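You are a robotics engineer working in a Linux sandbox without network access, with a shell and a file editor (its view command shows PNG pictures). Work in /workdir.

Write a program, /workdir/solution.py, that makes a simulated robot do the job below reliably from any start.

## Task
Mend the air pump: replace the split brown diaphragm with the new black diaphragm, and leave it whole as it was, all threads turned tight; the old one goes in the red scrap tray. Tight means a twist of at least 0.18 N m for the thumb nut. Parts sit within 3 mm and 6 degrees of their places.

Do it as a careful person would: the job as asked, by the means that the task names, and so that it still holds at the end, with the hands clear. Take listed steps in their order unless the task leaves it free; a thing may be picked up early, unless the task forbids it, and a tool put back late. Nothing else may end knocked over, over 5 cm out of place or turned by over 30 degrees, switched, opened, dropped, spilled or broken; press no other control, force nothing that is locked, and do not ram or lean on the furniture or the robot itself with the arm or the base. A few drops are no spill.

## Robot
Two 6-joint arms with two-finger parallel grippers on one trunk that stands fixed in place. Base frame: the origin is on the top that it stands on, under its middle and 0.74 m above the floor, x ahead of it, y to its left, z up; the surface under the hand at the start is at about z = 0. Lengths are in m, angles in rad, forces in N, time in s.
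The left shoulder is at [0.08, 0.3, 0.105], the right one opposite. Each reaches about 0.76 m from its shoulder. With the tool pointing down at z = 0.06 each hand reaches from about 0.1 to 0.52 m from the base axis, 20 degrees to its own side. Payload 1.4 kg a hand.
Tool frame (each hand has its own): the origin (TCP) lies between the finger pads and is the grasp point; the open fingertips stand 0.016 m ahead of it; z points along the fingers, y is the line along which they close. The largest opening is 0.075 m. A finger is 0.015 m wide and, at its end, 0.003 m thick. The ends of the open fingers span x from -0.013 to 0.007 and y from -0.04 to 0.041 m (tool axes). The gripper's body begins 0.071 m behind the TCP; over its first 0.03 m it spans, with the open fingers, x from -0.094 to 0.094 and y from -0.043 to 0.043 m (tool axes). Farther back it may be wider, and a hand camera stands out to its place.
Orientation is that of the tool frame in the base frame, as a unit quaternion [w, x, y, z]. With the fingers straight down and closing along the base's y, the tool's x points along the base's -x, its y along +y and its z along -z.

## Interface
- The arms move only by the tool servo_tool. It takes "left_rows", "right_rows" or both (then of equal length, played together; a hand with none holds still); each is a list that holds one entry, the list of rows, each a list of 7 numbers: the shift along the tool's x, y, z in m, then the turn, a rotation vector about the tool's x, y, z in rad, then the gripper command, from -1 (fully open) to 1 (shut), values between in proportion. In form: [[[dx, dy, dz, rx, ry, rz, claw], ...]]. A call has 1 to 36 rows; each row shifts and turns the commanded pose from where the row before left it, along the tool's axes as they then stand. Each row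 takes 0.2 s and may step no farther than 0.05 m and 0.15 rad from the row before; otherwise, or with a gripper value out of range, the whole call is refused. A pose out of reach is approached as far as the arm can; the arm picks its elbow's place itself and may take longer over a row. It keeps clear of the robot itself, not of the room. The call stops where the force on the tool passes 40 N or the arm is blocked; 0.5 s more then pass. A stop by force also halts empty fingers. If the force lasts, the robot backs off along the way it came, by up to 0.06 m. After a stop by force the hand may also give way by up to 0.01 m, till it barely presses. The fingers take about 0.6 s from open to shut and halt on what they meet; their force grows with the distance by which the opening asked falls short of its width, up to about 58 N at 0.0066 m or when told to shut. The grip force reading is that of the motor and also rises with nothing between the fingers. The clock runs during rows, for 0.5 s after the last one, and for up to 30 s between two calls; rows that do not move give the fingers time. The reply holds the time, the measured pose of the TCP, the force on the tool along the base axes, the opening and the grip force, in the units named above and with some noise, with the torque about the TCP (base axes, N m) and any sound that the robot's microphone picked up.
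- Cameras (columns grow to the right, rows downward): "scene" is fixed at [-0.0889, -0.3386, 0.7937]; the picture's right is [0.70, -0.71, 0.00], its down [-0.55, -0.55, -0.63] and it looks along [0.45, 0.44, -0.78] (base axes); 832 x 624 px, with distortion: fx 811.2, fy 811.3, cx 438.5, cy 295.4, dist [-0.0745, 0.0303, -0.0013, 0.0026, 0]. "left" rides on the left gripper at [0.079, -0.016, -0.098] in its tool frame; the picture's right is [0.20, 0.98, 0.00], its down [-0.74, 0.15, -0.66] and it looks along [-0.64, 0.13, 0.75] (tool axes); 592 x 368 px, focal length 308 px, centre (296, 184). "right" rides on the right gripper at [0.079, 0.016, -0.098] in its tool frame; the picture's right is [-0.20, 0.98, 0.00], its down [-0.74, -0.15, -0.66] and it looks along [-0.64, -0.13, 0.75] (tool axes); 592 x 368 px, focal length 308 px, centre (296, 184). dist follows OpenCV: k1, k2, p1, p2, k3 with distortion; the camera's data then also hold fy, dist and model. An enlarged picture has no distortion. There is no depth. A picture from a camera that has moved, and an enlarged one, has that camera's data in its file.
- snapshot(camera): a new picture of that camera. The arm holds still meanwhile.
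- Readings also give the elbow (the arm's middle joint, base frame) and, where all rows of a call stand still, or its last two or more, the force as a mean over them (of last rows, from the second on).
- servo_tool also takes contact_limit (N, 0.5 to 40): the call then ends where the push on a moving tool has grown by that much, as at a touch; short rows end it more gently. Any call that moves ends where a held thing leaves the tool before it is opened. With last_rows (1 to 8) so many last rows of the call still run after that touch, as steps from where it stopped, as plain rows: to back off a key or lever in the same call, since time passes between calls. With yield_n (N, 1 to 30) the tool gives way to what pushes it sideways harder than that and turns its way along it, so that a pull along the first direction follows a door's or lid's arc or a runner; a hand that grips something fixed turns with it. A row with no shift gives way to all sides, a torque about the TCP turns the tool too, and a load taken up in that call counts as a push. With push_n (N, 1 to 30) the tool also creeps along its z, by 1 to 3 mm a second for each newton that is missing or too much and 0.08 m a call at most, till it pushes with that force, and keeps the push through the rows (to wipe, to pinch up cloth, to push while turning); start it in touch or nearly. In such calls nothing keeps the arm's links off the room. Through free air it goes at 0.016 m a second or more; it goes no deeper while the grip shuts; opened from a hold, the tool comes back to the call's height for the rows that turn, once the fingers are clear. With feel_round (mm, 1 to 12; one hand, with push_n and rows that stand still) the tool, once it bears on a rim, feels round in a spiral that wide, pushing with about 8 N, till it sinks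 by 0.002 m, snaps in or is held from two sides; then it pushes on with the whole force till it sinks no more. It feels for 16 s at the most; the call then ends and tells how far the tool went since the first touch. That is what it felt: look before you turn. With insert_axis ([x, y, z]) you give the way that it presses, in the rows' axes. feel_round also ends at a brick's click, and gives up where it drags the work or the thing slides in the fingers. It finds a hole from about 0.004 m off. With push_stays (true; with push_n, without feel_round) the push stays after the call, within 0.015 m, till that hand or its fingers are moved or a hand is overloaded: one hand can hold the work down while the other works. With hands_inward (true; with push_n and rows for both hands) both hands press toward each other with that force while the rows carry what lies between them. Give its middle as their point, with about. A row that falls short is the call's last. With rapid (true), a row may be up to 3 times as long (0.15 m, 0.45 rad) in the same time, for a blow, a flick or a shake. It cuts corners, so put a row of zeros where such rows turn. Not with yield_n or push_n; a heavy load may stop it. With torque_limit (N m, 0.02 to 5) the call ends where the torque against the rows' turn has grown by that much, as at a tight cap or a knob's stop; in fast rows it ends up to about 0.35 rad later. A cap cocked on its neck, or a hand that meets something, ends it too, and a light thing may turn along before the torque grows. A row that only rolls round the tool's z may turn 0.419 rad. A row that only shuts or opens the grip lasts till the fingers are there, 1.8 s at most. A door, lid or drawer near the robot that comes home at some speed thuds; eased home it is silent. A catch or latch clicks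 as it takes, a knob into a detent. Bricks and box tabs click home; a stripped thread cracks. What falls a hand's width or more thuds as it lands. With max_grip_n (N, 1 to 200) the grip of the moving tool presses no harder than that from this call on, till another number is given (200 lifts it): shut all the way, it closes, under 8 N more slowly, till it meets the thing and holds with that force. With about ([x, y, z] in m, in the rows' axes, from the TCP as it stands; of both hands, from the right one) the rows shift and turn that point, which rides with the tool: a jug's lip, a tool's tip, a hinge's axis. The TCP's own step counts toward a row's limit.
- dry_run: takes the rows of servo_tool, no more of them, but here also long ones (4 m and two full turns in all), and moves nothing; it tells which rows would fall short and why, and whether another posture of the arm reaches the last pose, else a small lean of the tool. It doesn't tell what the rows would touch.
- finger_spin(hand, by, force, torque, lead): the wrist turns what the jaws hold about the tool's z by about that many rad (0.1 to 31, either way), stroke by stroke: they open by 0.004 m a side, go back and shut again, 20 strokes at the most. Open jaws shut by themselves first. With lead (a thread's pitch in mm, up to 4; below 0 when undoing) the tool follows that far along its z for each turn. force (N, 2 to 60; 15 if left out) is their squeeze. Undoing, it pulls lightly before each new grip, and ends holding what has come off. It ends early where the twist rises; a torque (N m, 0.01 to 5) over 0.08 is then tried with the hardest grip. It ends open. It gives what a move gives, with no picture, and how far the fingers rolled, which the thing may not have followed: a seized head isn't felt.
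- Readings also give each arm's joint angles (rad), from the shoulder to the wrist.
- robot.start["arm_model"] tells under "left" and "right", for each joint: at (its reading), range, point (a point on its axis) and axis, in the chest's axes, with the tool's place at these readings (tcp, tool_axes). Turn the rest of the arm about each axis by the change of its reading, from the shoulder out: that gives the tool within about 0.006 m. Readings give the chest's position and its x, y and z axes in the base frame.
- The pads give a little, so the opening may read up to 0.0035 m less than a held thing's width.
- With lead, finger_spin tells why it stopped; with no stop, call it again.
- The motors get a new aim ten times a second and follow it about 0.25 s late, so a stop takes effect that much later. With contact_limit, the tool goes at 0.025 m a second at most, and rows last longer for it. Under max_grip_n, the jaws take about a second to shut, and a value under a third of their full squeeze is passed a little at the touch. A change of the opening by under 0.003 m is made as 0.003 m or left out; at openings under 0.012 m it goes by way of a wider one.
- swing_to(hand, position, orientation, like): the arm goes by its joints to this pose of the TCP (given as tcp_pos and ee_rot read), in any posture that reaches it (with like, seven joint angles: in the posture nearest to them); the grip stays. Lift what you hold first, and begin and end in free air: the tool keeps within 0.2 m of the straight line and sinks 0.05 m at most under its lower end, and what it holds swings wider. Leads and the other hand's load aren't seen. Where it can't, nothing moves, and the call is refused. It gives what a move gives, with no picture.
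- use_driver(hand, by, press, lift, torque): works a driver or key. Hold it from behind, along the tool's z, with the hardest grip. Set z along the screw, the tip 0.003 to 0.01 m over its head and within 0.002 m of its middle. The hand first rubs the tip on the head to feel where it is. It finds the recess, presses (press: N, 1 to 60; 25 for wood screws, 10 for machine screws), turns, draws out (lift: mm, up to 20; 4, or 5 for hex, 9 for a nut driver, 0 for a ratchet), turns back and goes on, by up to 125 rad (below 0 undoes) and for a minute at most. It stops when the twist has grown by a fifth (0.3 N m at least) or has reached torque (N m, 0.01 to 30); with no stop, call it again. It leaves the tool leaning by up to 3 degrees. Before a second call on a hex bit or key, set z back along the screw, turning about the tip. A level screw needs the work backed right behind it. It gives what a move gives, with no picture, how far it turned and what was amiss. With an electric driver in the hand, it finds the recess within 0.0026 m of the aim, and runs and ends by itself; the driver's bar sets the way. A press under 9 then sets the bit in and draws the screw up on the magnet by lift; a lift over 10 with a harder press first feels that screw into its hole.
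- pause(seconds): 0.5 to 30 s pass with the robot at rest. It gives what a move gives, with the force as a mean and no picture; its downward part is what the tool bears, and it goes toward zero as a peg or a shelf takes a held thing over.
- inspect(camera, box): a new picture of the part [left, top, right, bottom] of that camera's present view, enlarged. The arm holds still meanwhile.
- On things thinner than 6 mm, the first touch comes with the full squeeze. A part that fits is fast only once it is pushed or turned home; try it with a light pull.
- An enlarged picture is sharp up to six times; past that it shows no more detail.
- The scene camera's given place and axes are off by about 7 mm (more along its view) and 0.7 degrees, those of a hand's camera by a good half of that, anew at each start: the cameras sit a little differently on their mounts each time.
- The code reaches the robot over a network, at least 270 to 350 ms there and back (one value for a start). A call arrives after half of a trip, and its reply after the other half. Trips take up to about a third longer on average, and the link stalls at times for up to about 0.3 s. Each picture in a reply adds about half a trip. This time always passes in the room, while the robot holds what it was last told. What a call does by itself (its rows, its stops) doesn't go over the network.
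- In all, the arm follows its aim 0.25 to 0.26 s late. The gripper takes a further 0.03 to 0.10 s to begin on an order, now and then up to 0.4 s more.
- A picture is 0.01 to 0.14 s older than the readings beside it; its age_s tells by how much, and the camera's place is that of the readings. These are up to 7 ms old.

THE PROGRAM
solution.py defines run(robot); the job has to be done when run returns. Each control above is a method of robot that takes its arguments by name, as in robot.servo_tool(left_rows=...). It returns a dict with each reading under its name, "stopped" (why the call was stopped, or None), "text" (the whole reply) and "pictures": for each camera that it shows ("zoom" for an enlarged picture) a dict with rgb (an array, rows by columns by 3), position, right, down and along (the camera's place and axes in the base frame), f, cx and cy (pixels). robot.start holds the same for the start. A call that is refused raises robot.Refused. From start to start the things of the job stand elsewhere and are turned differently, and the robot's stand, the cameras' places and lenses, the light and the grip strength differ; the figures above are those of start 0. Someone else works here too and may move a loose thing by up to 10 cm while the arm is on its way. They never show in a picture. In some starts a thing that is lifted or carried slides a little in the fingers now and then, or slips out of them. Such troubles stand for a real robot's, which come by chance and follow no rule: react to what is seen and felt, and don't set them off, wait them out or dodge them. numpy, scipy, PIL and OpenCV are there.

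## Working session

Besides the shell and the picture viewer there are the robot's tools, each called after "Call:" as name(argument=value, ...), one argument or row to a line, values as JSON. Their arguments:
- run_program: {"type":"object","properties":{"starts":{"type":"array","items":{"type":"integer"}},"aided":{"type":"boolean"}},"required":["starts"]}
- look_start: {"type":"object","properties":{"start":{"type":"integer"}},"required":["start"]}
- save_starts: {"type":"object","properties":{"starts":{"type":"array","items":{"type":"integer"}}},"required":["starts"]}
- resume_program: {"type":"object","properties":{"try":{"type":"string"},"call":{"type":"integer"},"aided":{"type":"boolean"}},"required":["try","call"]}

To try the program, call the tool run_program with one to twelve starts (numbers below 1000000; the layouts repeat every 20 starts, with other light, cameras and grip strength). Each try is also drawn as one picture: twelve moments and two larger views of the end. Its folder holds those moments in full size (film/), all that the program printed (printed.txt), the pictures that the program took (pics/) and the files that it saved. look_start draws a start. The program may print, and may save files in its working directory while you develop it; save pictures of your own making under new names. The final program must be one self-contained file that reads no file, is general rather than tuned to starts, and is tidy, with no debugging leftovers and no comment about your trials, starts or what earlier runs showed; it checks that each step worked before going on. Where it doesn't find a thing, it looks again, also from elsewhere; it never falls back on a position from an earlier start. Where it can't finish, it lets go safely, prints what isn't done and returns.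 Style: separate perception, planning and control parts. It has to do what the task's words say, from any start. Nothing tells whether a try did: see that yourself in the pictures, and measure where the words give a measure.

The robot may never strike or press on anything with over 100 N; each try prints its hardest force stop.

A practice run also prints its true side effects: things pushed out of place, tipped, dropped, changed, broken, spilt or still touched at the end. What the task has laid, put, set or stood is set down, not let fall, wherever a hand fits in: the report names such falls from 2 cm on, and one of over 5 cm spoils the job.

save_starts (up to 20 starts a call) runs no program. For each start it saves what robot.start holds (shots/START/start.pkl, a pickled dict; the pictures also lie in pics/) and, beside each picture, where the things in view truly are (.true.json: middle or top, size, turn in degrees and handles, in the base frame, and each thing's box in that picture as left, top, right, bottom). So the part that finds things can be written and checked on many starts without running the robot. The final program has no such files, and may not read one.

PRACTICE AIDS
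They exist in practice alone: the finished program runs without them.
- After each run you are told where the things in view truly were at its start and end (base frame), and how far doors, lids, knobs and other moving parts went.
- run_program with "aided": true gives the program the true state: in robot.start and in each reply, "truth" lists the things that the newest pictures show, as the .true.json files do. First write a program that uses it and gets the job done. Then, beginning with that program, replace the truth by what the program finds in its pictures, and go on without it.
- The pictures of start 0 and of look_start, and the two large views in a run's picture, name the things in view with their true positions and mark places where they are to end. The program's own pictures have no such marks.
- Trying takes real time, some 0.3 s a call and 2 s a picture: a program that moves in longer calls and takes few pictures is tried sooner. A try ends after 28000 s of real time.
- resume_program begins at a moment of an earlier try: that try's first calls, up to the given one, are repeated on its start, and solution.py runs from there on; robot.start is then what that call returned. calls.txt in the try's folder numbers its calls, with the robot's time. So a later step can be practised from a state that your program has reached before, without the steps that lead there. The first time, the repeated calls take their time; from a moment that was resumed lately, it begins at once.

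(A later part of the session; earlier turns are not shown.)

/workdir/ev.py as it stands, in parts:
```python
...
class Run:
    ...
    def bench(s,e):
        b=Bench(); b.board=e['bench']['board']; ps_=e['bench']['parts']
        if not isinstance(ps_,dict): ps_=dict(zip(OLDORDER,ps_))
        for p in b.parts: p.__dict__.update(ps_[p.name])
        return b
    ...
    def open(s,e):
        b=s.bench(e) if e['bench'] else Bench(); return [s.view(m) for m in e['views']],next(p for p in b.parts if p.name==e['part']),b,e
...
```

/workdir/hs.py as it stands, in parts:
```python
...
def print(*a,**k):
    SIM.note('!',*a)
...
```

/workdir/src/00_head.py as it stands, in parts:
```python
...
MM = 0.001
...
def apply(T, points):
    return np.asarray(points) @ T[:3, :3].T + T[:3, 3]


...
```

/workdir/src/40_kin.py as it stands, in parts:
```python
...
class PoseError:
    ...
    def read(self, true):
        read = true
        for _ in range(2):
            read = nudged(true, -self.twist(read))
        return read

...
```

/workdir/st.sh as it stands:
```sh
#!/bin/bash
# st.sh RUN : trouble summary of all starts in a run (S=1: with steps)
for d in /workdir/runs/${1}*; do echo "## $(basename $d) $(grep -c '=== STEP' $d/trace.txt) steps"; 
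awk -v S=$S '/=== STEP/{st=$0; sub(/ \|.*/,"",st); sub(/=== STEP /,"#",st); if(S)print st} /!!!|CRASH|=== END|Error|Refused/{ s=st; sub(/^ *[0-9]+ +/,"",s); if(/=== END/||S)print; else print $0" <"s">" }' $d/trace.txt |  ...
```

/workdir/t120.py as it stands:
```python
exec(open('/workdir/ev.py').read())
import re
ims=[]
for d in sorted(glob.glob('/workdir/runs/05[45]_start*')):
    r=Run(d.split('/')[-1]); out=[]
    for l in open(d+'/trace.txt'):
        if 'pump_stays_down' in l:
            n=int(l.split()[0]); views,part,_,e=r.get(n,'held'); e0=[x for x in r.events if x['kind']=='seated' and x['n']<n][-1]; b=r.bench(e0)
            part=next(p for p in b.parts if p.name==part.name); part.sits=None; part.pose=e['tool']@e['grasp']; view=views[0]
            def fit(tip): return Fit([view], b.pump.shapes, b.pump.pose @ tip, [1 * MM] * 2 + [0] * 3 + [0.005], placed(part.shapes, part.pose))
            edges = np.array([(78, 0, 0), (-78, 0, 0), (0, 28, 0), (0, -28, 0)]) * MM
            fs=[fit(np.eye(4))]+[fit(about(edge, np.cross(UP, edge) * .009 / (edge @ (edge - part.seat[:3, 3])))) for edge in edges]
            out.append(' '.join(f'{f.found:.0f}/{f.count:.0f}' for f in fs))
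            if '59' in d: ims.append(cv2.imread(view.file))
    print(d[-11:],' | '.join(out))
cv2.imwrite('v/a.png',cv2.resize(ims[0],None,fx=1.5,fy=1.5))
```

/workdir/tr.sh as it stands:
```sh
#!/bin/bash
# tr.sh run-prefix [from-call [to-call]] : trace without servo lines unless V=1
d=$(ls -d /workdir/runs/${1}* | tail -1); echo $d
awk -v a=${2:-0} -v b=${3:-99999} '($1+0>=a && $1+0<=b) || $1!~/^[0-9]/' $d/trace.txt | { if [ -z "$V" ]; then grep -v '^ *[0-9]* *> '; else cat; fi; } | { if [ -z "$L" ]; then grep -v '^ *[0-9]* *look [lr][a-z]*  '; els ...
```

```bash
cd /workdir; python3 t120.py 2>&1 | tail -30; V=1 ./tr.sh 055_start56 240 330 | grep -v leads | cut -c1-220
```

```text
054_start41 297/366 239/369 39/416 38/242 133/368 | 135/165 42/464 92/163 3/106 28/176
054_start43 284/362 215/364 32/403 32/241 91/362 | 118/160 31/442 74/157 3/105 24/169
054_start46 322/399 211/385 29/405 130/374 159/368 | 61/67 4/218 15/65 12/198 2/177
054_start48 316/366 123/372 23/390 170/354 131/392 | 59/66 10/209 15/63 11/163 6/166
054_start51 155/176 60/164 12/126 17/289 21/229 | 63/78 18/225 13/71 25/204 5/199
054_start57 143/165 62/155 14/126 16/299 19/208 | 62/74 8/240 16/68 11/180 8/167
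055_start40 151/167 46/158 11/125 42/299 20/217 | 62/67 13/227 12/65 27/183 11/196
055_start42 271/352 195/348 34/369 21/217 81/363 | 57/61 11/245 1/58 14/178 11/169
055_start45 159/188 38/181 36/401 59/134 61/240 | 150/180 37/463 105/175 5/107 65/221
055_start47 289/352 191/347 44/342 58/308 16/202 | 65/71 48/222 24/68 16/168 10/167
055_start49 125/142 19/132 3/121 24/268 15/269 | 118/129 74/373 78/127 26/166 12/99
055_start50 251/312 169/316 33/271 16/213 59/330 | 61/64 3/227 25/61 9/193 4/176
055_start52 299/356 203/352 27/294 21/212 61/313 | 60/63 8/249 9/62 10/190 8/173
055_start53 204/223 128/222 72/190 19/241 60/266 | 61/66 14/243 2/63 19/189 10/195
055_start54 217/301 141/303 58/272 18/209 58/304 | 60/65 12/241 2/64 17/188 15/183
055_start55 163/179 59/166 26/115 15/257 15/261 | 62/66 11/235 2/64 18/184 12/196
055_start56 138/154 37/151 9/119 22/232 35/324 | 127/147 67/423 95/145 25/160 11/100 | 45/184 16/115 61/176 33/319 53/294 | 102/129 85/429 63/129 26/159 11/100
055_start59 107/130 54/128 123/306 16/159 13/100
/workdir/runs/055_start56
 240 > l 1r [346.7 98.7 91.6] F [-0.2 -0.8 -0.2] Mz -0.02 gap 40.6 
 242 > l 12r rapid=True [354.9 91.5 92.2] F [3.7 -5. 0.9] Mz 0.09 gap 40.6 
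 243 > l 1r [353.8 91. 92.3] F [1.6 -1.5 0.5] Mz 0.01 gap 40.6 
 244 confirm pump L0.84 S0.87 n317 v0.49 (293.1,58.2,9.0) y41.4 t0.0 d [0.1 -0. -0.]
 244 seated thumb nut 2 L0.94 S0.67 n121 [-0. 0.1 4.4 -0.3 0.2 -0.]
 245 > l 1r max_grip_n=30 [353.4 91.7 92.1] F [-0.9 0.7 -0.5] Mz 0.01 gap 25.0 
 246 > l 12r rapid=True torque_limit=0.2 [345.6 98.1 91.8] F [-1.3 2. 0.1] Mz -0.09 gap 25.0 
 247 > l 1r [346. 98.6 91.9] F [0.3 -0.4 -0.2] Mz -0.02 gap 41.0 
 249 > l 12r rapid=True [356.1 89.3 93.2] F [4.2 -4.7 1.7] Mz 0.03 gap 41.0 
 250 > l 1r [352.9 91.6 91.2] F [-0.4 0.4 -0.1] Mz -0.01 gap 41.0 
 251 confirm pump L0.82 S0.87 n318 v0.50 (293.1,58.1,9.0) y41.4 t0.0 d [-0.1 -0.1 0.]
 251 seated thumb nut 2 L0.95 S0.72 n129 [-0.1 0.1 4.8 -0.2 -0.1 0.]
 252 > l 1r [352.8 91.9 91.4] F [1.1 -0.1 0.] Mz 0.06 gap 41.0 
 253 > l 1r [352.9 91.3 93.8] F [-3. 3.9 -1.7] Mz 0.0 gap 41.0 
 254 > l 1r max_grip_n=30 [353. 91.5 95.] F [-4.4 3.6 0.2] Mz -0.05 gap 24.6 
 255 > l 12r rapid=True torque_limit=0.2 [345.9 98. 94.7] F [-3.5 1.1 0.9] Mz -0.08 gap 24.6 
 256 > l 1r [346.7 97.5 94.6] F [1.7 0.1 0.8] Mz -0.05 gap 41.3 
 258 > l 12r rapid=True [355.7 91.3 95.6] F [-2.5 2.2 -2.] Mz 0.06 gap 41.3 
 259 > l 1r [353.5 90.9 94.3] F [3.2 -3.6 2.1] Mz 0.08 gap 41.3 
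 260 confirm pump L0.83 S0.86 n312 v0.50 (293.1,58.1,9.0) y41.4 t0.0 d [0. 0. 0.]
 260 seated thumb nut 2 L0.95 S0.78 n140 [-0. 0. 5.5 -0.3 0.1 -0.]
 261 > l 1r max_grip_n=30 [352.9 91. 94.1] F [-0.9 1.1 -0.3] Mz -0.03 gap 25.0 
 262 > l 12r rapid=True torque_limit=0.2 [346.8 99.2 93.9] F [4.7 -2.7 1.3] Mz -0.05 gap 25.0 
 263 > l 1r [346.2 98.5 93.6] F [-0.3 -0.3 -0.1] Mz 0.02 gap 41.0 
 265 > l 12r rapid=True [355. 90.5 94.2] F [4. -3.7 0.8] Mz 0.02 gap 41.0 
 266 > l 1r [352.6 90.7 93.7] F [-1.1 0.4 -1.1] Mz 0.04 gap 41.0 
 267 confirm pump L0.83 S0.87 n312 v0.50 (293.1,58.0,9.0) y41.4 t0.0 d [0. -0.1 -0.]
 267 seated thumb nut 2 L0.94 S0.75 n134 [-0.1 -0.1 6. 0.1 0.2 -0.]
 268 > l 1r max_grip_n=30 [352.9 90.7 94.4] F [0.5 1.6 -0.5] Mz -0.02 gap 25.0 
 269 > l 12r rapid=True torque_limit=0.2 [346.6 99. 93.4] F [-4.5 2.2 -0.4] Mz -0.05 gap 25.0 
 269 lift_nut left thumb nut 2
 270 > l 3r [346.7 99.1 98.9] F [-1.3 0.3 -0.4] Mz -0.02 gap 25.0 
 271 held thumb nut 2 gap25.0 [1.1 -0. 19.7] L0.74 S0.75 n43 [-0.1 0.1 -0.4 0.2] | slip L0.74 S0.76 n43 [-0. -0. -0.8 0.7]
 271 pump_stays_down thumb nut 2 0.009000 -> True 
 272 > l 2r [346.4 96.8 114.9] F [-2.6 0.7 -1.2] Mz 0.0 gap 0.0 stopped in row 2 (left hand): the held thing left the tool; the commanded pose is now the measured one ['s
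 272 !!! Trouble: the thumb nut 2 has slipped out of the left hand.
 272 === STEP 7 find the thumb nut 2 | real 638s cpu 54s sim 506s
 272 make_safe 
 273 > l 22r [332.6 120.1 121.4] F [-0.5 0.5 -0.5] Mz 0.02 gap 0.0 
 274 examine thumb nut 2 [376. 65. 22.]
 275 > l 15r [309. -40. 127.8] F [-0.9 2.2 -1.] Mz -0.01 gap 0.0 
 278 > l 32r [368.8 184.8 117.3] F [0.1 -0.8 0.9] Mz 0.0 gap 0.0 
 280 search thumb nut 2 -> None 
 280 search thumb nut 2 -> None [1.3s]
 280 examine thumb nut 2 [325. 28. 21.]
 281 > l 33r [262.7 -79.9 129.6] F [-1. 2.8 -1.4] Mz -0.03 gap 0.0 
 284 > l 15r [411.1 -76.5 125.8] F [-1.8 1. 0.2] Mz 0.01 gap 0.0 
 286 search thumb nut 2 -> None 
 286 search thumb nut 2 -> None 
 286 examine thumb nut 2 [349. 110. 78.]
 287 > l 24r [235.3 83.3 120.7] F [1.2 -0.8 0.8] Mz 0.03 gap 0.0 
 290 > l 11r [369.4 237.7 121.1] F [-0.4 1.3 0.] Mz 0.01 gap 0.0 
 292 search thumb nut 2 -> L0.94 S0.56 n247 v0.88 (342.1,101.7,72.9) y-4.4 t0.6 [2.2s]
 292 === STEP 8 take off the thumb nut 2 | real 704s cpu 70s sim 562s
 292 unscrew thumb nut 2
 292 plan_strokes thumb nut 2 left -> strokes left c0.0 -137..63 lean0 
 292 approach left thumb nut 2 (342.1,101.7,92.4) y143.5 t180.0
 293 > l 1r [368.9 237.4 120.5] F [2.4 -2. 0.8] Mz -0.01 gap 40.6 
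 294 > l 9r [353.4 100.5 125.] F [-1.6 1. -0.3] Mz 0.0 gap 40.6 
 295 confirm pump L0.91 S0.90 n132 v0.61 (293.3,57.8,9.0) y41.3 t0.0 d [0.1 -0.3 -0.]
 295 seated thumb nut 2 L0.96 S0.77 n58 [-0.2 -0. 5. 0.1 -0.2 0.]
 296 > l 1r [352.9 99.6 115.7] F [-4.8 3.4 -1.7] Mz -0.05 gap 40.6 
 297 confirm pump L0.88 S0.89 n143 v0.66 (293.2,57.8,9.0) y41.4 t0.0 d [-0. 0. 0.]
 297 seated thumb nut 2 L0.96 S0.82 n65 [-0.1 -0.1 4.7 0.2 0. 0.]
 298 > l 2r [353.5 99.8 92.2] F [-1.8 1.6 -1.1] Mz -0.01 gap 40.6 
 299 confirm pump L0.88 S0.92 n168 v0.57 (293.1,57.9,9.0) y41.4 t0.0 d [-0.1 0.1 0.]
 299 seated thumb nut 2 L0.97 S0.74 n66 [0. -0.1 4.7 0.2 0. -0.]
 301 > l 6r rapid=True [354.5 90.6 88.6] F [-2.5 1.2 -1.3] Mz 0.06 gap 40.6 
 302 > l 1r [353.7 91.3 93.2] F [2.4 -2.7 -1.7] Mz 0.02 gap 40.6 
 303 confirm pump L0.84 S0.85 n338 v0.70 (293.4,58.0,9.0) y41.5 t0.0 d [0.3 0.2 0.1]
 303 seated thumb nut 2 L0.97 S0.79 n142 [-0.4 0.1 5.2 -0.3 -0.7 0.]
 304 > l 1r max_grip_n=30 [353.3 91.3 94.2] F [-1.1 1. 0.3] Mz -0.03 gap 24.6 
 305 > l 12r rapid=True torque_limit=0.2 [351.9 91.8 94.1] F [1.6 -3.8 2.6] Mz 0.05 gap 25.0 stopped in row 2 (left hand): the torque grew by the amount asked; the comman
 305 lift_nut left thumb nut 2
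 306 > l 3r [350.8 91.6 95.3] F [-3.1 2.8 -5.5] Mz 0.04 gap 25.0 
 307 > l 1r [350.9 90.6 100.6] F [0.2 -1.7 -5.7] Mz 0.06 gap 25.0 
 308 held thumb nut 2 gap25.0 [1.3 0.1 19.3] L0.75 S0.80 n45 [0.1 0.1 0.3 0.4] | slip L0.75 S0.83 n47 [0. 0.1 0.3 0.9]
 308 pump_stays_down thumb nut 2 0.009000 -> False 
 309 > l 3r [352.3 91.9 96.3] F [1.5 -2.5 -3.1] Mz -0.03 gap 25.0 
 309 = -> False 
 310 > l 1r [354. 94.1 99.5] F [-0.2 0.5 -1.6] Mz -0.01 gap 41.0 
 312 > l 1r rapid=True [355.4 94.3 103.7] F [0.5 -1.3 0.] Mz 0.02 gap 41.0 
 313 > l 1r [354.1 93.3 95.7] F [2. -1. 2.4] Mz 0.0 gap 41.0 
 314 > l 1r [355.2 93.6 92.8] F [-2. 1.5 0.3] Mz 0.0 gap 41.0 
 315 confirm pump L0.88 S0.79 n334 v0.86 (295.7,55.5,9.0) y45.3 t0.0 d [2.2 -2.6 3.8]
 315 seated thumb nut 2 L0.99 S0.74 n131 [0.1 -0.1 5.7 -0.2 -0. -0.]
 316 > l 1r [353.3 91.6 92.8] F [2.9 -2.4 1.1] Mz 0.01 gap 41.0 
 317 > l 1r [354.3 91.6 93.5] F [1.2 -0.3 0.9] Mz 0.0 gap 41.0 
 318 > l 1r max_grip_n=58 [353.4 92.7 93.2] F [-0.4 0.7 -0.5] Mz -0.06 gap 24.6 
 318 twist left [342. 102. 73.] 14
 319 > l 7r [352. 92.9 91.5] F [-2.2 1. 10.7] Mz 0.07 gap 24.6 
 320 > l 5r [352.8 93. 91.3] F [-1.1 1.6 11.1] Mz -0.03 gap 24.6 
 321 > l 5r [352.8 93.7 91.2] F [-0.2 0.8 12.5] Mz -0.03 gap 24.6 
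 322 > l 5r [353.5 94. 91.1] F [-1.4 0.6 11.9] Mz 0.0 gap 24.6 
 323 > l 5r [353.6 94.7 91.2] F [-1.4 1.4 12.8] Mz -0.04 gap 24.6 
 324 > l 5r [353.8 95.4 91.] F [-1. 0.6 12.9] Mz -0.07 gap 24.6 
 325 > l 6r [354.5 96.2 92.7] F [-0.5 -1.2 0.4] Mz 0.02 gap 24.6 
 325 = -> 0.04 
 326 > l 10r rapid=True torque_limit=0.2 [345.7 98.6 92.5] F [5.3 -1.8 2.5] Mz -0.05 gap 24.6 
 326 lift_nut left thumb nut 2
 327 > l 3r [346.3 98.1 98.1] F [-2.1 1.2 -2.2] Mz -0.04 gap 24.6 
 328 held thumb nut 2 gap24.6 [-0.5 0. 18.8] L0.74 S0.68 n37 [-0.1 0.1 -0.1 0.1] | slip L0.74 S0.77 n42 [-0. 0.1 -0.4 0.6]
 328 pump_stays_down thumb nut 2 0.009000 -> True 
 329 > l 2r [344.7 99.6 109.8] F [-0.1 -0.3 -1.2] Mz 0.0 gap 24.6 
 329 = -> True 
 329 park thumb nut 2
 329 reach_for left -> reach c0.2 (306.0,225.4,9.0) y-33.7 t0.0 tool[-33.7 0.2 -0.2] 
 329 set_down left reach c0.2 (306.0,225.4,9.0) y-33.7 t0.0 tool[-33.7 0.2 -0.2] 0.025
 330 > l 26r [312.1 220.1 57.] F [-1.4 0.2 0.8] Mz 0.02 gap 24.6 
```

```bash
cd /workdir; cat src/22_board.py; grep -n "BOARD\b\|BOARD =\|def beyond_rim\|LEAFLET\|leaflet" src/*.py | head -20; ./st.sh 055 | grep -A25 start59 | cut -c1-200 | head -50
```

```text
# ======================================================================================
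# Perception: the board
# ======================================================================================

BOARD = [Box((-300, -145, 0), (300, 145, 9))]
BOARD_YAW = -90 * DEG  # its long side faces the robot, more or less


def beyond_rim(board, point):
    return norm(np.maximum(np.abs(apply(inv(board), point)[:2]) - BOARD_HALF, 0))


def rim_score(view, board):
    """The length of rim along which the board, at this pose, is seen to be greyer than the table."""
    step, score = 5 * MM, 0.0
    for axis, side in product((0, 1), (-1, 1)):
        outward, run = np.eye(3)[axis] * side, np.arange(-BOARD_HALF[1 - axis], BOARD_HALF[1 - axis], step)
        rim = outward * BOARD_HALF[axis] + run[:, None] * np.eye(3)[1 - axis] + UP * BOARD_TOP
        inner, outer = view.project(apply(board, [rim - 7 * MM * outward, rim + 12 * MM * outward]))
        shown = view.shows(inner) & view.shows(outer) & (norm(apply(board, rim) - view.eye, axis=1) < 0.55)
        greyer = (sample(view.tones, inner) - sample(view.tones, outer)) @ [0, -1, 1]
        score += step * np.clip(greyer[shown] / 0.2 - 0.3, -0.3, 0.7).sum()
    return score


def find_board(view):
    """Registers a view to the grid under it, and returns the board's pose if its rim tells which squares these are."""
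    grid = flat(*view.on_plane(view.centre, BOARD_TOP)[:2], 0, BOARD_YAW)
    view.doubt = view.doubt + np.diag([GRID_PITCH / 2] * 2 + [0] * 3 + [0.06]) ** 2
    if register(view, grid):
        boards = [grid @ flat(x * GRID_PITCH, y * GRID_PITCH) for x in range(-12, 13) for y in range(-6, 7)]
        scores = np.array([rim_score(view, board) for board in boards])
        second, first = scores.argsort()[-2:]
        if scores[first] > max(scores[second] + 0.04, 0.12):
            return boards[first]
    return None
src/22_board.py:7:BOARD = [Box((-300, -145, 0), (300, 145, 9))]
src/22_board.py:11:def beyond_rim(board, point):
src/30_parts.py:135:        first = hits(eye, points * [1, 1, 0] - eye, placed(BOARD, self.board) + self.others(*left_out))
src/42_clear.py:69:    """The board, the leaflet that leans back behind it, the robot's feet and the things on the board."""
src/42_clear.py:70:    leaflet = Hull((-300, 300, 160, 400, 0), (-300, 300, 350, 400, 265))
src/42_clear.py:72:    return ([Solid(placed([shape], bench.board), 0.1) for shape in (*BOARD, leaflet)]
## 055_start59 16 steps
 158 thumb nut 1 is not to be seen where it was. <#5 take off thumb nut 1>
 217 right hand does not get to its place. <#6 find thumb nut 1>
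 218 right hand was held up (it fell short). <#7 find thumb nut 1>
 220 right hand was held up (it fell short). <#8 find thumb nut 1>
 230 right hand was held up (it fell short). <#9 find thumb nut 1>
 231 right hand was held up (it fell short). <#10 find thumb nut 1>
 235 right hand was held up (it fell short). <#11 find thumb nut 1>
 236 right hand was held up (it fell short). <#12 find thumb nut 1>
 246 right hand was held up (it fell short). <#13 find thumb nut 1>
 247 right hand was held up (it fell short). <#14 find thumb nut 1>
 258 right hand was held up (it fell short). <#15 find thumb nut 1>
 259 right hand was held up (it fell short). <#15 find thumb nut 1>
 260 === END UNDONE find thumb nut 1 real 728s cpu 111s sim 652s
```

```bash
cd /workdir; cat src/45_plan.py; cat src/42_clear.py
```

```text
# ======================================================================================
# Planning: where the hands look from, take the parts and put them
# ======================================================================================

PLAY = 16 * MM  # how much wider than a part the fingers open
HEADINGS = np.arange(24) * 15 * DEG
STANDS = (0, 0), (0.06, 0), (0.13, 0), (0, 0.1), (0, -0.1), (0.06, 0.15), (0.06, -0.15)
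SIGHT = np.dstack([*np.mgrid[-0.8:0.8:7j, -0.55:0.25:5j], np.ones((7, 5))]).reshape(-1, 3)


def rest_pose(arm, board):
    """Drawn in, and swung outward as long as that keeps the hand near the board."""
    poses = [flat(*arm.base, azimuth * DEG * np.sign(arm.base[1])) @ pointing_down([0.22, 0, 0.175], 0, 22 * DEG)
             for azimuth in (45, 30, 15, 0)]
    return next((pose for pose in poses if board is not None and abs((inv(board) @ pose)[0, 3]) < 0.52), poses[-1])


def survey_poses(arm):
    """Poses from which the hand's camera looks over the top before the robot, to one side and the other."""
    return [flat(*arm.base, -azimuth * DEG * np.sign(arm.base[1])) @ pointing_down([0.25, 0, 0.13], 0)
            for azimuth in (30, 0, 55, 15, 75)]


def outlook(arm, tool, board):
    """The share of the hand's picture that the board fills."""
    camera = inv(board) @ tool @ arm.mount
    rays = SIGHT @ camera[:3, :3].T
    ground = camera[:3, 3] + rays * camera[2, 3] / np.maximum(-rays[:, 2:], 1e-3)
    return (np.abs(ground[:, :2]) < BOARD_HALF).all(1).mean()


def awkwardness(arm, tool, board):
    """Grows as the hand leans, as it sees less of the grid, and near poses at which things have gone wrong."""
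    mishaps = sum(np.exp(-np.sum((difference(tool, pose) / np.repeat([0.1, 0.6], 3)) ** 2)) for pose in arm.mishaps)
    return np.arccos(np.clip(-tool[2, 2], -1, 1)) / (20 * DEG) + 3 * max(0, 0.7 - outlook(arm, tool, board)) + mishaps


def in_sight(arm, body, tool, points):
    """The share of the points that the hand's camera has well within its picture, past the fingers and their load."""
    eye = arm.mount[:3, 3]
    rays = apply(inv(tool), points) - eye
    x, y, z = (rays @ arm.mount[:3, :3]).T
    return ((np.abs(x) < 0.85 * z) & (np.abs(y) < 0.55 * z) & (hits(eye, rays, body.shapes[1:]) > 1)).mean()


def beside(arm, body, tool, points, obstacles):
    """The pose near this one from which the hand's camera sees most of the points."""
    shifts = product((-0.05, 0, 0.05, 0.1), (-0.12, -0.085, 0.085, 0.12))
    tools = [lifted(arm, body, tool @ flat(*shift), CRUISE) for shift in shifts]
    tools = [pose for pose in tools if pose is not None and headroom(body, pose, obstacles) > 5 * MM]
    return max(tools, default=tool,
               key=lambda pose: in_sight(arm, body, pose, points) - 2 * norm(difference(pose, tool)[:3]))


def vantages(arm, body, point, board, obstacles, back):
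    """The best pose from which the hand's camera sees a point, and the best one that looks from another side."""
    options, patch = [], point + Cylinder.spokes(HEADINGS[::6]) * 0.015
    shapes = [shape for obstacle in obstacles for shape in obstacle.shapes]
    for heading, (farther, aside) in product(HEADINGS, STANDS):
        tool = pointing_down(point - rot(UP * heading) @ [back + farther, aside, 0], heading)
        tool = lifted(arm, body, tool, CRUISE + 0.01) if 0.13 < norm((tool[:3, 3] - arm.base)[:2]) < 0.6 else None
        if tool is not None and in_sight(arm, body, tool, patch) == 1:
            eye = (tool @ arm.mount)[:3, 3]
            hidden = (hits(eye, patch - eye, shapes) < 1).mean()
            options.append((awkwardness(arm, tool, board) + 12 * np.hypot(farther, aside) + 2 * hidden, tool))
    tools, sides = [], []
    for _, tool in sorted(options, key=lambda option: option[0]):
        side = unit(((tool @ arm.mount)[:3, 3] - point)[:2])
        if len(tools) < 2 and all(side @ other < 0.5 for other in sides) and headroom(body, tool, obstacles) > 10 * MM:
            tools, sides = tools + [tool], sides + [side]
    return tools


def grasp_of(pinch, lean, heading=0.0):
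    """A part's pose in the frame of a tool that pinches it at a point without the fingertips passing its underside."""
    beyond = 7 * MM
    if abs(lean) < 60 * DEG:
        beyond = min(beyond, (pinch[2] - 2 * MM - 4 * MM * abs(np.sin(lean))) / np.cos(lean))
    return inv(pointing_down(pinch, heading, lean) @ flat(z=beyond - FINGERTIP))


def is_upright(pose):
    return tilt_of(pose) < 10 * DEG


def grasps_of(part, pose, pinch):
    if not is_upright(pose) and not part.period:
        leans = tilt_of(pose) + np.array([-50, -43, -35, -30, -20, -8, 0, 12, 25, 30, 35, 41, 48]) * DEG
        return [flat(yaw=roll * DEG) @ grasp_of(pinch, sign * lean) for sign in (1, -1) for lean in leans
                for roll in ((0, -25, 25) if lean > 155 * DEG else (0,))]
    return [grasp_of(pinch, lean * DEG, heading) for lean in (0, 6, -6, 12, -12, 19, -19, 27, -27)
            for heading in ((0, np.pi) if part.period else (0,))]


def spins(part, pose):
    """The poses that are as good as this one; a tilted round part is taken with the fingers closing level."""
    if part.period:
        return [pose]
    level = np.arctan2(pose[2, 1], pose[2, 0])
    return [pose @ flat(yaw=yaw) for yaw in (HEADINGS if is_upright(pose) else (level, level + np.pi))]


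@dataclass
class Goal:
    """Poses of a part, with costs, and how far above them it comes straight down; `suits` may rule some out."""
    options: list
    rise: float = 0.025
    suits: object = None


@dataclass
class Reach:
    """A hand's pose at a part's pose."""
    cost: float
    pose: np.ndarray
    tool: np.ndarray


def choose(arm, part, grasp, goal, board, obstacles, slack=0.0):
    """The best of a goal's poses that the hand can come down to with this grasp, or to within `slack` above it."""
    body, best = gripper(arm.side, int(min(part.kind.width + PLAY, OPEN) / MM)), None
    reaches = [Reach(cost, pose, pose @ inv(grasp)) for cost, pose in goal.options]
    reaches = [reach for reach in reaches if reach.tool[2, 2] < -0.6 and norm(reach.tool[:3, 3] - arm.base) < 0.62]
    for reach in reaches:
        reach.cost += awkwardness(arm, reach.tool, board)
    for reach in sorted(reaches, key=lambda reach: reach.cost):
        if best and reach.cost > best.cost:
            break
        room = arm.room(raised(reach.tool, goal.rise))
        room = min(room, arm.room(reach.tool)) if room > 0 else room
        reach.cost += 8 * max(0, 0.15 - room)
        if room > 0 and (not best or reach.cost < best.cost):
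            heights = slack, goal.rise / 2, goal.rise
            clear = all(headroom(body, raised(reach.tool, dz), obstacles) > 0 for dz in heights)
            if clear and (not goal.suits or goal.suits(reach.pose)):
                best = reach
    return best


def pick_rise(part):
    return 0.03 if part.sits is None else max(0.03, part.kind.rise)


def seat_goal(bench, part):
    return Goal([(0, pose) for pose in spins(part, bench.pump.pose @ part.seat)], part.kind.rise)


def tray_goal(bench, part):
    spots = [(np.hypot(x, y) / 20, bench.tray.pose @ flat(x * MM, y * MM, 7 * MM))
             for x, y in product((-12, 0, 12), repeat=2)]
    return Goal([(cost, pose) for cost, spot in spots for pose in spins(part, spot)], 0.03)


def parking_cost(bench, part, pose, things):
    """How badly a place suits a part that is to wait there; infinite if it is off the board or close to something."""
    footprint = apply(pose, part.kind.footprint)
    gap = things.query(footprint[:, :2])[0].min()
    rim = (BOARD_HALF - np.abs(apply(inv(bench.board), footprint)[:, :2])).min()
    if gap < 0.02 or rim < 0.005:
        return np.inf
    apart = norm(pose[:2, 3] - bench.pump.pose[:2, 3])
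    return 60 * max(0, 0.05 - gap) + 30 * max(0, 0.03 - rim) + 15 * max(0, 0.15 - apart) + apart


def parking_goal(bench, part, users):
    """Free places on the board that these arms reach well; the strip that both reach is left for handing over."""
    things, options = cKDTree(edge_points(bench.others(part))[:, :2]), []
    spots = apply(bench.board, list(product(np.linspace(-0.27, 0.27, 19), np.linspace(-0.11, 0.11, 9), [BOARD_TOP])))
    for spot in spots[bench.levels(spots, part) < BOARD_TOP + 1 * MM]:
        spans = [norm(spot - arm.base) for arm in users]
        if max(spans) < 0.52 and min(spans) > 0.16:
            extra = 12 * max(0, max(spans) - 0.3) + 8 * max(0, 0.14 - abs(spot[1]))
            poses = [flat(*spot, yaw) for yaw in HEADINGS[::2] + yaw_of(bench.board)]
            costs = [parking_cost(bench, part, pose, things) for pose in (poses[:6] if part.period else poses[:1])]
            options += [(costs[k % len(costs)] + extra, pose) for k, pose in enumerate(poses)]
    return Goal(sorted((option for option in options if option[0] < np.inf), key=lambda option: option[0])[:240])


def righting_goal(parking, part, arm, grasp, board, obstacles):
    """Parking places, with a round part turned so far upright that it settles on its base.

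    If the hand cannot lean that far with this grasp, the part is laid where it can be taken square to its axis.
    """
    def can_be_taken(pose):
        goal = Goal([(0, spun) for spun in spins(part, pose)], 0.04)
        grasps = (grasp_of(part.kind.pinch, side * (tilt_of(pose) - LEANS[-side])) for side in LEANS)
        return any(choose(arm, part, square, goal, board, obstacles) for square in grasps)

    def lying(tilt):
        pose = part.resting(np.sign(lean) * tilt)
        return [(cost + tilt / (6 * DEG), spot @ pose) for cost, spot in parking.options[:120]]

    lean = np.arctan2(grasp[2, 0], -grasp[2, 2])
    tilts = np.unique(np.maximum(abs(lean) - LEANS[1 if lean > 0 else -1] * np.array([1, 0.87, 0.7, 0.4, 0]), 0))
    if tilts[0] > part.kind.tipping:
        return Goal(lying(max(tilts[0], part.kind.fallen)), suits=can_be_taken)
    return Goal([option for tilt in tilts[tilts <= part.kind.tipping] for option in lying(tilt)])


@dataclass
class Transfer:
    cost: float
    arm: Arm
    grasp: np.ndarray
    pick: Reach


def plan_transfers(arms, part, pinch, goal_for, bench, obstacles, current):
    """The hands and grasps that serve for taking a part and bringing it to its goal, the best first."""
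    poses, transfers = spins(part, bench.pose_of(part)), []
    places = {arm: Goal([(0.4 * (arm is not current), pose) for pose in poses], pick_rise(part)) for arm in arms}
    picks = [(arm, grasp, choose(arm, part, grasp, places[arm], bench.board, obstacles))
             for arm in arms for grasp in grasps_of(part, poses[0], pinch)]
    for arm, grasp, pick in sorted((entry for entry in picks if entry[2]), key=lambda entry: entry[2].cost):
        while transfers and transfers[0].cost < pick.cost:
            yield transfers.pop(0)
        if place := choose(arm, part, grasp, goal_for(arm, grasp), bench.board, obstacles):
            insort(transfers, Transfer(pick.cost + place.cost, arm, grasp, pick), key=lambda plan: plan.cost)
    yield from transfers


# ======================================================================================
# Planning: keeping clear
# ======================================================================================

AMPLE = 0.03
CRUISE = 0.095
LEANS = {1: 50 * DEG, -1: 35 * DEG}  # how far the hand can lean, onto its camera or onto its back, just over a top


class Hull(Wire):
    """The convex solid through some rectangles (x0, x1, y0, y1, z), in millimetres."""

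    def __init__(self, *rectangles):
        rings = MM * np.array([[(x0, y0, z), (x1, y0, z), (x1, y1, z), (x0, y1, z)]
                               for x0, x1, y0, y1, z in rectangles])
        corners = rings.reshape(-1, 3)
        super().__init__([*zip(corners, corners[4:]), *zip(corners, np.roll(rings, 1, 1).reshape(-1, 3))])
        planes = np.unique(ConvexHull(corners).equations.round(9), axis=0)
        self.normals, self.offsets = planes[:, :3], -planes[:, 3]


class Solid:
    """Convex shapes with points on their edges."""

    def __init__(self, shapes, step=6 * MM):
        self.shapes = [shape for shape in shapes if shape.normals is not None]
        self.points = edge_points(self.shapes, step)
        self.low, self.high = self.points.min(0) - AMPLE, self.points.max(0) + AMPLE

    def distances(self, points):
        near, result = ((points > self.low) & (points < self.high)).all(1), np.full(len(points), np.inf)
        if near.any():
            result[near] = np.min([(points[near] @ shape.normals.T - shape.offsets).max(1) for shape in self.shapes], 0)
        return result


@cache
def gripper(side, gap_mm):
    """The hand's shapes, of which the first is its camera."""
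    half, camera = gap_mm / 2, -16 if side == "left" else 16
    shapes = [Hull(*((8, x, camera - 14, camera + 14, z) for x, z in ((79, -83), (94, -100), (79, -118))))]
    sections = (-4.5, 5.5, 3, 16), (-29, 6, 7.5, -12), (-91, 6, 19, -48), (-91, 7, 26, -71)
    for sign in (-1, 1):
        tip, knee, heel, root = ((back, front, sign * half, sign * (half + thickness), z)
                                 for back, front, thickness, z in sections)
        shapes += [Hull(tip, knee), Hull(knee, heel, root)]
    width = max(43, half + 26)
    return Solid(shapes + [Box((-94, -width, -101), (8, width, -71)), Box((-82, -38, -215), (-6, 38, -101))])


def headroom(body, tool, obstacles):
    """The room round a hand's body, beyond a margin that grows away from the fingertips."""
    def margins(points):
        return 0.05 * norm(points - UP * FINGERTIP, axis=1)

    points, margin = apply(tool, body.points), margins(body.points)
    room = min(AMPLE, (points[:, 2] - margin).min())
    for obstacle in obstacles:
        if (obstacle.low < points.max(0)).all() and (obstacle.high > points.min(0)).all():
            theirs = apply(inv(tool), obstacle.points)
            room = min(room, (obstacle.distances(points) - margin).min())
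            room = min(room, (body.distances(theirs) - margins(theirs)).min())
    return room


def surroundings(bench, arms, *left_out):
    """The board, the leaflet that leans back behind it, the robot's feet and the things on the board."""
    leaflet = Hull((-300, 300, 160, 400, 0), (-300, 300, 350, 400, 265))
    feet = [placed([Box((-42, -110, 0), (42, 110, 50)), Cylinder(0, 59, 0, 170)], flat(*arm.base)) for arm in arms]
    return ([Solid(placed([shape], bench.board), 0.1) for shape in (*BOARD, leaflet)]
            + [Solid(shapes, 0.02) for shapes in feet + [[Cylinder(0, 62, 0, 150)]]]
            + [Solid(shapes) for shapes in bench.things(*left_out)])


def lifted(arm, body, tool, height):
    """The pose raised till the body is above a height, off the arm's foot, and leaned outward as far as that needs."""
    radial, axis = rot(UP * arm.azimuth(tool[:3, 3])).T[:2] * [[1], [-1]]
    tool = flat(*radial * max(0, 0.22 - radial @ (apply(tool, WRIST) - arm.base))) @ tool
    for lean in np.arange(0, 60, 3) * DEG:
        pose = nudged(tool, np.r_[ZERO, axis * lean])
        pose = raised(pose, max(0, height - apply(pose, body.points)[:, 2].min()))
        if arm.room(pose) > 0:
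            return pose
    return None


def route(arm, body, start, goal, obstacles):
    """The legs of a clear way, each a list of poses: straight on if it is short, else up, across and down."""
    tight = min(5 * MM, headroom(body, start, obstacles), headroom(body, goal, obstacles)) - 2 * MM
    twist, direct = difference(start, goal), between(start, goal, 0.015, 0.1)
    if norm(twist[:3]) < 0.07 and norm(twist[3:]) < 0.6:
        if all(headroom(body, pose, obstacles) > tight and arm.room(pose) > -0.04 for pose in direct):
            return [direct]
    for height in CRUISE + np.arange(5) * 0.02:
        a, b = (lifted(arm, body, pose, height) for pose in (start, goal))
        if a is not None and b is not None:
            legs = between(start, a, 0.02, 0.12), arm.swing(a, b), between(b, goal, 0.02, 0.12)
            if all(headroom(body, pose, obstacles) > tight for leg in legs for pose in leg):
                return legs
    raise Trouble(f"there is no clear way for the {arm.side} hand")
```

```bash
cd /workdir; V=1 ./tr.sh 055_start59 140 260 | grep -v leads | cut -c1-200 | head -150
```

```text
/workdir/runs/055_start59
 140 > r 1r [262.4 -153.2 102.7] F [-0.9 0. -0.5] Mz 0.03 gap 40.9 
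 141 > r 1r [264. -152.2 104.3] F [-1.6 -1.5 -0.8] Mz 0.0 gap 40.9 
 142 > r 1r max_grip_n=30 [262. -153.1 104.] F [0.6 -1.2 0.1] Mz -0.02 gap 24.4 
 143 > r 12r rapid=True torque_limit=0.2 [251.5 -137.3 107.] F [1.7 2.4 2.8] Mz -0.07 gap 24.4 
 144 > r 1r [253.3 -136.2 107.3] F [0.1 0.4 0.7] Mz -0.05 gap 41.4 
 146 > r 12r rapid=True [264.2 -152.5 103.7] F [1.3 1.1 1.2] Mz 0.04 gap 41.4 
 147 > r 1r [263.4 -152. 103.8] F [1. 1.7 1.2] Mz -0.01 gap 41.4 
 148 confirm pump L0.67 S0.78 n387 v0.42 (308.5,-207.9,9.0) y-32.7 t0.0 d [0. 0.1 -0.]
 148 seated thumb nut 1 L0.93 S0.74 n132 [0.3 -0.1 5.5 0.3 0.2 0.]
 149 > r 1r max_grip_n=30 [261.6 -151.7 103.5] F [-0.7 0.1 0.] Mz 0.01 gap 24.8 
 150 > r 12r rapid=True torque_limit=0.2 [252.5 -138.5 105.5] F [-0.4 1.6 1.] Mz -0.07 gap 24.8 
 150 lift_nut right thumb nut 1
 151 > r 4r [254.4 -137.4 112.6] F [0.1 0. -1.5] Mz -0.01 gap 24.8 
 152 held thumb nut 1 gap24.8 [-0.4 -0.1 18.4] L0.60 S0.71 n39 [0. -0.1 0.4 0.2] | slip L0.60 S0.75 n41 [-0. -0.1 0.4 0.4]
 152 pump_stays_down thumb nut 1 0.009000 -> False 
 153 > r 3r [253.9 -139.2 108.3] F [-0.5 -0.3 -2.1] Mz 0.03 gap 24.8 
 153 = -> False 
 154 > r 1r [254.2 -139.2 108.5] F [0.1 0. 0.8] Mz 0.02 gap 40.9 
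 156 > r 12r rapid=True [262.1 -149.4 105.1] F [0.6 1.7 1.9] Mz 0.03 gap 40.9 
 157 > r 1r [262.6 -150.2 104.5] F [-0.7 -0.5 -1.3] Mz 0.03 gap 40.9 
 158 confirm pump L0.57 S0.76 n380 v0.42 (308.5,-207.9,9.0) y-32.8 t0.0 d [0. -0. -0.1]
 158 seated thumb nut 1 NONE
 158 !!! Trouble: the thumb nut 1 is not to be seen where it was.
 158 === STEP 6 find the thumb nut 1 | real 378s cpu 33s sim 286s
 158 make_safe 
 159 > r 2r [261.6 -151. 120.9] F [-0.8 1. -1.3] Mz 0.0 gap 40.9 
 160 > r 22r [237.4 -165.7 129.] F [-0.7 -0.3 0.1] Mz -0.03 gap 40.9 
 162 > r 22r [284.4 -155.8 140.] F [1.4 0.2 0.8] Mz -0.04 gap 40.9 
 164 > r 27r [318.4 -89.4 127.] F [0. -1.3 -0.2] Mz -0.01 gap 40.9 
 166 > r 27r [373.1 -95.8 139.2] F [0. 0.8 0.2] Mz -0.04 gap 40.9 
 168 > r 33r [105.4 -67. 127.9] F [1. 1.7 1.3] Mz 0.03 gap 40.9 
 170 > r 17r [131.8 -92.2 127.9] F [1.1 0.1 -0.4] Mz 0.0 gap 40.9 
 172 > r 17r [351.6 -310.6 133.4] F [-1.2 -0.4 -0.4] Mz 0.02 gap 40.9 
 174 > r 17r [331.5 -286.5 126.1] F [-1.2 0.6 0.] Mz -0.01 gap 40.9 
 176 > r 15r [191.4 -101.1 129.] F [1.4 -0.1 0.] Mz -0.03 gap 40.9 
 178 > r 34r [298.9 -207. 136.] F [-1.3 -0.8 -1.] Mz -0.01 gap 40.9 
 180 > r 36r [222.3 -477.6 190.] F [2.6 -0.7 0.8] Mz -0.04 gap 40.9 
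 181 > r 4r [211.4 -487.5 195.3] F [0.2 0.3 0.8] Mz 0.04 gap 40.9 
 182 > l 20r [337.4 98.5 119.7] F [-0.7 0.9 -1.1] Mz 0.02 gap 74.5 
 184 > l 17r [366.4 84.3 118.8] F [0.4 -0.7 -0.4] Mz 0.01 gap 74.5 
 186 > l 36r [120.6 48.5 124.1] F [2. -4. 1.9] Mz -0.07 gap 74.5 
 187 > l 5r [112.4 43.3 122.7] F [0.9 -0.2 0.6] Mz 0.0 gap 74.5 
 189 > l 25r [135.6 88.5 121.6] F [-0.3 1.3 -0.8] Mz 0.05 gap 74.5 
 191 > l 17r [283. 296.4 175.5] F [0.5 0.9 0.7] Mz -0.02 gap 74.5 
 192 > r 22r [345.3 -516.5 136.7] F [-2.6 -0.1 -0.5] Mz -0.04 gap 40.9 
 194 > r 36r [372.5 -462.5 131.8] F [-2.2 2.2 -1.3] Mz 0.03 gap 40.9 
 195 > r 4r [378.1 -469.6 132.] F [0. 0.3 -0.1] Mz 0.05 gap 40.9 
 197 > r 29r [113.3 -509.2 127.9] F [1. -0.8 0.3] Mz -0.04 gap 40.9 
 199 > r 15r [118.4 -553.5 134.4] F [0.3 -0.4 0.8] Mz -0.01 gap 40.9 
 200 examine thumb nut 1 [584. -208. 12.]
 201 > r 24r [452.5 -195.7 126.8] F [-2.4 -1.1 -1.7] Mz 0.06 gap 40.9 
 204 > r 24r [518.9 -306.8 139.1] F [-2.1 0.7 -0.8] Mz 0.01 gap 40.9 
 206 search thumb nut 1 -> None [2.6s]
 206 search thumb nut 1 -> None 
 206 examine thumb nut 1 [567. -429. 12.]
 207 > r 28r [481.3 -338.6 129.6] F [-7.6 0.2 -3.7] Mz 0.04 gap 40.9 
 210 > r 27r [445. -494.8 137.] F [-0.6 1.1 -0.4] Mz 0.0 gap 40.9 
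 211 > r 1r [452.7 -497. 137.1] F [0.2 0.4 0.2] Mz 0.02 gap 40.9 
 213 search thumb nut 1 -> None 
 213 search thumb nut 1 -> None 
 213 examine thumb nut 1 [546. -248. 13.]
 214 > r 25r [497.4 -219.8 134.1] F [-3.3 -0.1 -3.1] Mz 0.02 gap 40.9 
 215 > r 2r [497.9 -216.6 131.7] F [-1.9 -1.1 -1.5] Mz 0.01 gap 40.9 
 216 > r 2r [495.8 -217. 130.1] F [1.6 -0.9 -1.7] Mz 0.04 gap 40.9 
 217 > r 2r [490.5 -218.1 124.7] F [-1.3 -0.6 -3.6] Mz -0.01 gap 40.9 ['right hand out of reach, approached as far as the arm can: row 2 (row 2: joint 4 at its end (1 is 
 217 !!! Trouble: the right hand does not get to its place.
 217 === STEP 7 find the thumb nut 1 | real 554s cpu 66s sim 488s
 217 make_safe 
 217 examine thumb nut 1 [546. -248. 13.]
 218 > r 14r [487.4 -183.6 124.2] F [-0.4 -0.9 -2.8] Mz 0.04 gap 40.9 ['right hand out of reach, approached as far as the arm can: row 6 (row 6: joint 4 at its end (1 is 
 218 !!! Trouble: the right hand was held up (it fell short).
 218 === STEP 8 find the thumb nut 1 | real 561s cpu 69s sim 493s
 218 make_safe 
 218 examine thumb nut 1 [546. -248. 13.]
 219 > r 17r [421.5 -326.8 143.] F [-2.9 -1. -3.2] Mz -0.02 gap 40.9 
 220 > r 3r [403.6 -320.8 131.2] F [0.7 -0.6 0.8] Mz 0.02 gap 40.9 
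 220 !!! Trouble: the right hand was held up (it fell short).
 220 === STEP 9 find the thumb nut 1 | real 569s cpu 72s sim 502s
 220 make_safe 
 220 examine thumb nut 1 [546. -248. 13.]
 221 > r 15r [448.1 -327.9 137.3] F [0.5 -0.3 1.1] Mz -0.03 gap 40.9 
 224 > r 25r [354.6 -178.9 127.7] F [-0.3 -0.7 0.1] Mz 0.03 gap 40.9 
 226 search thumb nut 1 -> None 
 226 search thumb nut 1 -> None 
 226 examine thumb nut 1 [545. -403. 13.]
 227 > r 26r [429.7 -468.1 138.] F [0.3 1.4 -0.6] Mz -0.02 gap 40.9 
 230 > r 24r [511.2 -377.1 134.4] F [4.6 -1.1 1.1] Mz 0.0 gap 40.7 
 230 !!! Trouble: the right hand was held up (it fell short).
 230 === STEP 10 find the thumb nut 1 | real 597s cpu 78s sim 533s
 230 make_safe 
 230 examine thumb nut 1 [546. -248. 13.]
 231 > r 23r [429.8 -323.2 136.9] F [0.6 0.6 0.9] Mz -0.02 gap 40.9 
 231 !!! Trouble: the right hand was held up (it fell short).
 231 === STEP 11 find the thumb nut 1 | real 608s cpu 81s sim 541s
 231 make_safe 
 231 examine thumb nut 1 [546. -248. 13.]
 232 > r 25r [354.7 -179.7 127.5] F [1. -1.1 0.9] Mz -0.02 gap 40.9 
 235 > r 24r [542.2 -387. 149.3] F [-8.1 0.7 -4.6] Mz 0.01 gap 40.7 
 235 !!! Trouble: the right hand was held up (it fell short).
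 235 === STEP 12 find the thumb nut 1 | real 623s cpu 85s sim 558s
 235 make_safe 
 235 examine thumb nut 1 [546. -248. 13.]
 236 > r 24r [326.3 -178.9 142.6] F [2.1 0.3 0.6] Mz 0.01 gap 40.9 
 236 !!! Trouble: the right hand was held up (it fell short).
 236 === STEP 13 find the thumb nut 1 | real 633s cpu 88s sim 566s
 236 make_safe 
 236 examine thumb nut 1 [546. -248. 13.]
 237 > r 17r [458.5 -154.9 139.2] F [2.3 0.6 0.2] Mz 0.07 gap 40.9 
 240 > r 28r [428.8 -225.2 128.9] F [-1.5 -0.6 -0.7] Mz -0.02 gap 40.9 
 242 search thumb nut 1 -> None [2.4s]
 242 search thumb nut 1 -> None [1.2s]
 242 examine thumb nut 1 [545. -403. 13.]
 243 > r 27r [480.5 -303.8 137.] F [0.7 0.5 0.9] Mz -0.01 gap 40.9 
 246 > r 30r [513.7 -464.2 136.2] F [-4.7 1.8 -5.] Mz -0.02 gap 40.9 
 246 !!! Trouble: the right hand was held up (it fell short).
 246 === STEP 14 find the thumb nut 1 | real 671s cpu 97s sim 603s
 246 make_safe 
 246 examine thumb nut 1 [546. -248. 13.]
 247 > r 31r [441.2 -147.9 151.8] F [0.4 -0.2 -1.2] Mz 0.05 gap 40.9 
 247 !!! Trouble: the right hand was held up (it fell short).
 247 === STEP 15 find the thumb nut 1 | real 682s cpu 101s sim 613s
 247 make_safe 
 247 examine thumb nut 1 [546. -248. 13.]
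 248 > r 25r [418.3 -189.8 129.6] F [-0.1 0.5 0.5] Mz -0.04 gap 40.9 
 249 > r 2r [436.8 -187.5 127.4] F [-2.4 -0.4 -1.2] Mz -0.02 gap 40.9 
 252 > r 24r [510.8 -22.7 150.4] F [-2.9 -1.7 -0.9] Mz 0.03 gap 40.9 
 253 > r 2r [515.2 -17.5 147.8] F [-7.8 -4.9 -6.] Mz 0.02 gap 40.9 
 254 > r 2r [508.7 -17.7 146.9] F [6.1 2.9 -0.1] Mz 0.06 gap 40.9 
 255 > r 2r [509. -21.9 146.4] F [2.2 0.7 -3.5] Mz -0.05 gap 40.9 
 257 search thumb nut 1 -> None [1.4s]
 257 search thumb nut 1 -> None [2.3s]
 257 examine thumb nut 1 [545. -403. 13.]
 258 > r 15r [450.8 -358.7 160.4] F [1.2 -0.7 -2.9] Mz 0.0 gap 40.9 
 258 !!! Trouble: the right hand was held up (it fell short).
 258 make_safe 
 259 > r 19r [183.9 -483.7 225.] F [0. -0.8 0.4] Mz 0.01 gap 40.9 
 259 !!! Trouble: the right hand was held up (it fell short).
 259 make_safe 
 260 > r 3r [212.2 -489.6 198.2] F [-1.3 -0.2 -0.7] Mz 0.05 gap 40.9 
 260 === END UNDONE find the thumb nut 1 real 728s cpu 111s sim 652s
```

```bash
cd /workdir; cat ev.py | head -60; cat > t121.py <<'E'
exec(open('/workdir/ev.py').read())
r=Run('055_start59')
e0=[x for x in r.events if x['kind']=='seated'][-1]; b=r.bench(e0)
for p in ([546,-248,13],[545,-403,13],[567,-429,12],[584,-208,12]):
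    print(apply(inv(b.board),np.array(p)*MM)/MM)
E
python3 t121.py; grep -i "nut" runs/055_start59/printed.txt | tail -3; ls runs/055_start59
```

```text
import os; os.environ['OMP_NUM_THREADS']='1'
import glob,pickle,json,sys,time
_cwd=os.getcwd(); os.makedirs('/tmp/ev',exist_ok=True); os.chdir('/tmp/ev')
exec(open('/workdir/off.py').read()); os.chdir(_cwd)
globals().update(RAW)
OLDORDER=['thumb nut 1','thumb nut 2','cover','lever','old diaphragm','new diaphragm','scrap tray','pump']
class Run:
    def __init__(s,prefix):
        s.dir=sorted(glob.glob(f'/workdir/runs/{prefix}*'))[-1]; s.events=[]
        with open(s.dir+'/events.pkl','rb') as f:
            while True:
                try: s.events.append(pickle.load(f))
                except EOFError: break
        s.pics=[]
        for j in sorted(glob.glob(s.dir+'/pics/*.json')):
            if j.endswith('true.json'): continue
            d=json.load(open(j)); s.pics.append((j[:-4]+'png',d))
        s.key=np.array([np.r_[d['position'],np.array(d['along'])*.1,d['f']*1e-4] for _,d in s.pics])
        s.calls=[l.split()[-1] for l in open(s.dir+'/calls.txt')]
    def file(s,m):
        k=np.r_[m['given'][:3,3],m['given'][:3,2]*.1,m['f']*1e-4]; d=norm(s.key-k,axis=1); c=np.nonzero(d<d.min()+2e-6)[0]
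        if len(c)>1:
            idx=sum(x in('snapshot','inspect') for x in s.calls[:m['n']])+2; c=[c[np.abs(c-idx).argmin()]]
        return s.pics[c[0]]
    def view(s,m):
        f,d=s.file(m); d=dict(d,rgb=cv2.imread(f)[:,:,::-1]); v=View(d); v.pose=m['pose'].copy(); v.grey=m['grey']; v.covered=cv2.imdecode(m['covered'],0); v.n=m['n']; v.file=f
        v.mount=m['mount'] if 'mount' in m else np.eye(4) if m['tool'] is None else inv(m['tool'])@v.pose
        return v
    def bench(s,e):
        b=Bench(); b.board=e['bench']['board']; ps_=e['bench']['parts']
        if not isinstance(ps_,dict): ps_=dict(zip(OLDORDER,ps_))
        for p in b.parts: p.__dict__.update(ps_[p.name])
        return b
    def get(s,n,kind=None,part=None):
        e=next(e for e in s.events if e.get('n',e['views'][-1]['n'])>=n and kind in(None,e['kind']) and (part is None or part in e['part'])); return s.open(e)
    def open(s,e):
        b=s.bench(e) if e['bench'] else Bench(); return [s.view(m) for m in e['views']],next(p for p in b.parts if p.name==e['part']),b,e
def label(im,t): cv2.putText(im,t,(4,16),0,.55,(0,0,0),3); cv2.putText(im,t,(4,16),0,.55,(255,255,255),1); return im
def gim(a,sc=1): return cv2.resize(cv2.cvtColor(np.clip(a*255,0,255).astype(np.uint8),cv2.COLOR_GRAY2BGR),None,fx=sc,fy=sc)
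TN={'new diaphragm':'new black diaphragm','old diaphragm':'split brown diaphragm','cover':'air pump cover','lever':'magnet arm','pump':'air pump chassis','scrap tray':'red scrap tray'}
def crop(im,c,h=100):
    x,y=np.array(c).astype(int); x=np.clip(x,-h,im.shape[1]+h); y=np.clip(y,-h,im.shape[0]+h); im=cv2.copyMakeBorder(im,h*3,h*3,h*3,h*3,0); return im[y+2*h:y+4*h,x+2*h:x+4*h].copy()
ROBOT=None
[ 58.35 237.26  13.  ]
[213.17 229.75  13.  ]
[240.07 250.64  12.  ]
[ 19.98 276.91  12.  ]
calls.txt
events.pkl
film
film.png
pics
printed.txt
solution.py
step0.ck
step1.ck
step10.ck
step11.ck
step12.ck
step13.ck
step14.ck
step15.ck
step2.ck
step3.ck
step4.ck
step5.ck
step6.ck
step7.ck
step8.ck
step9.ck
trace.txt
```

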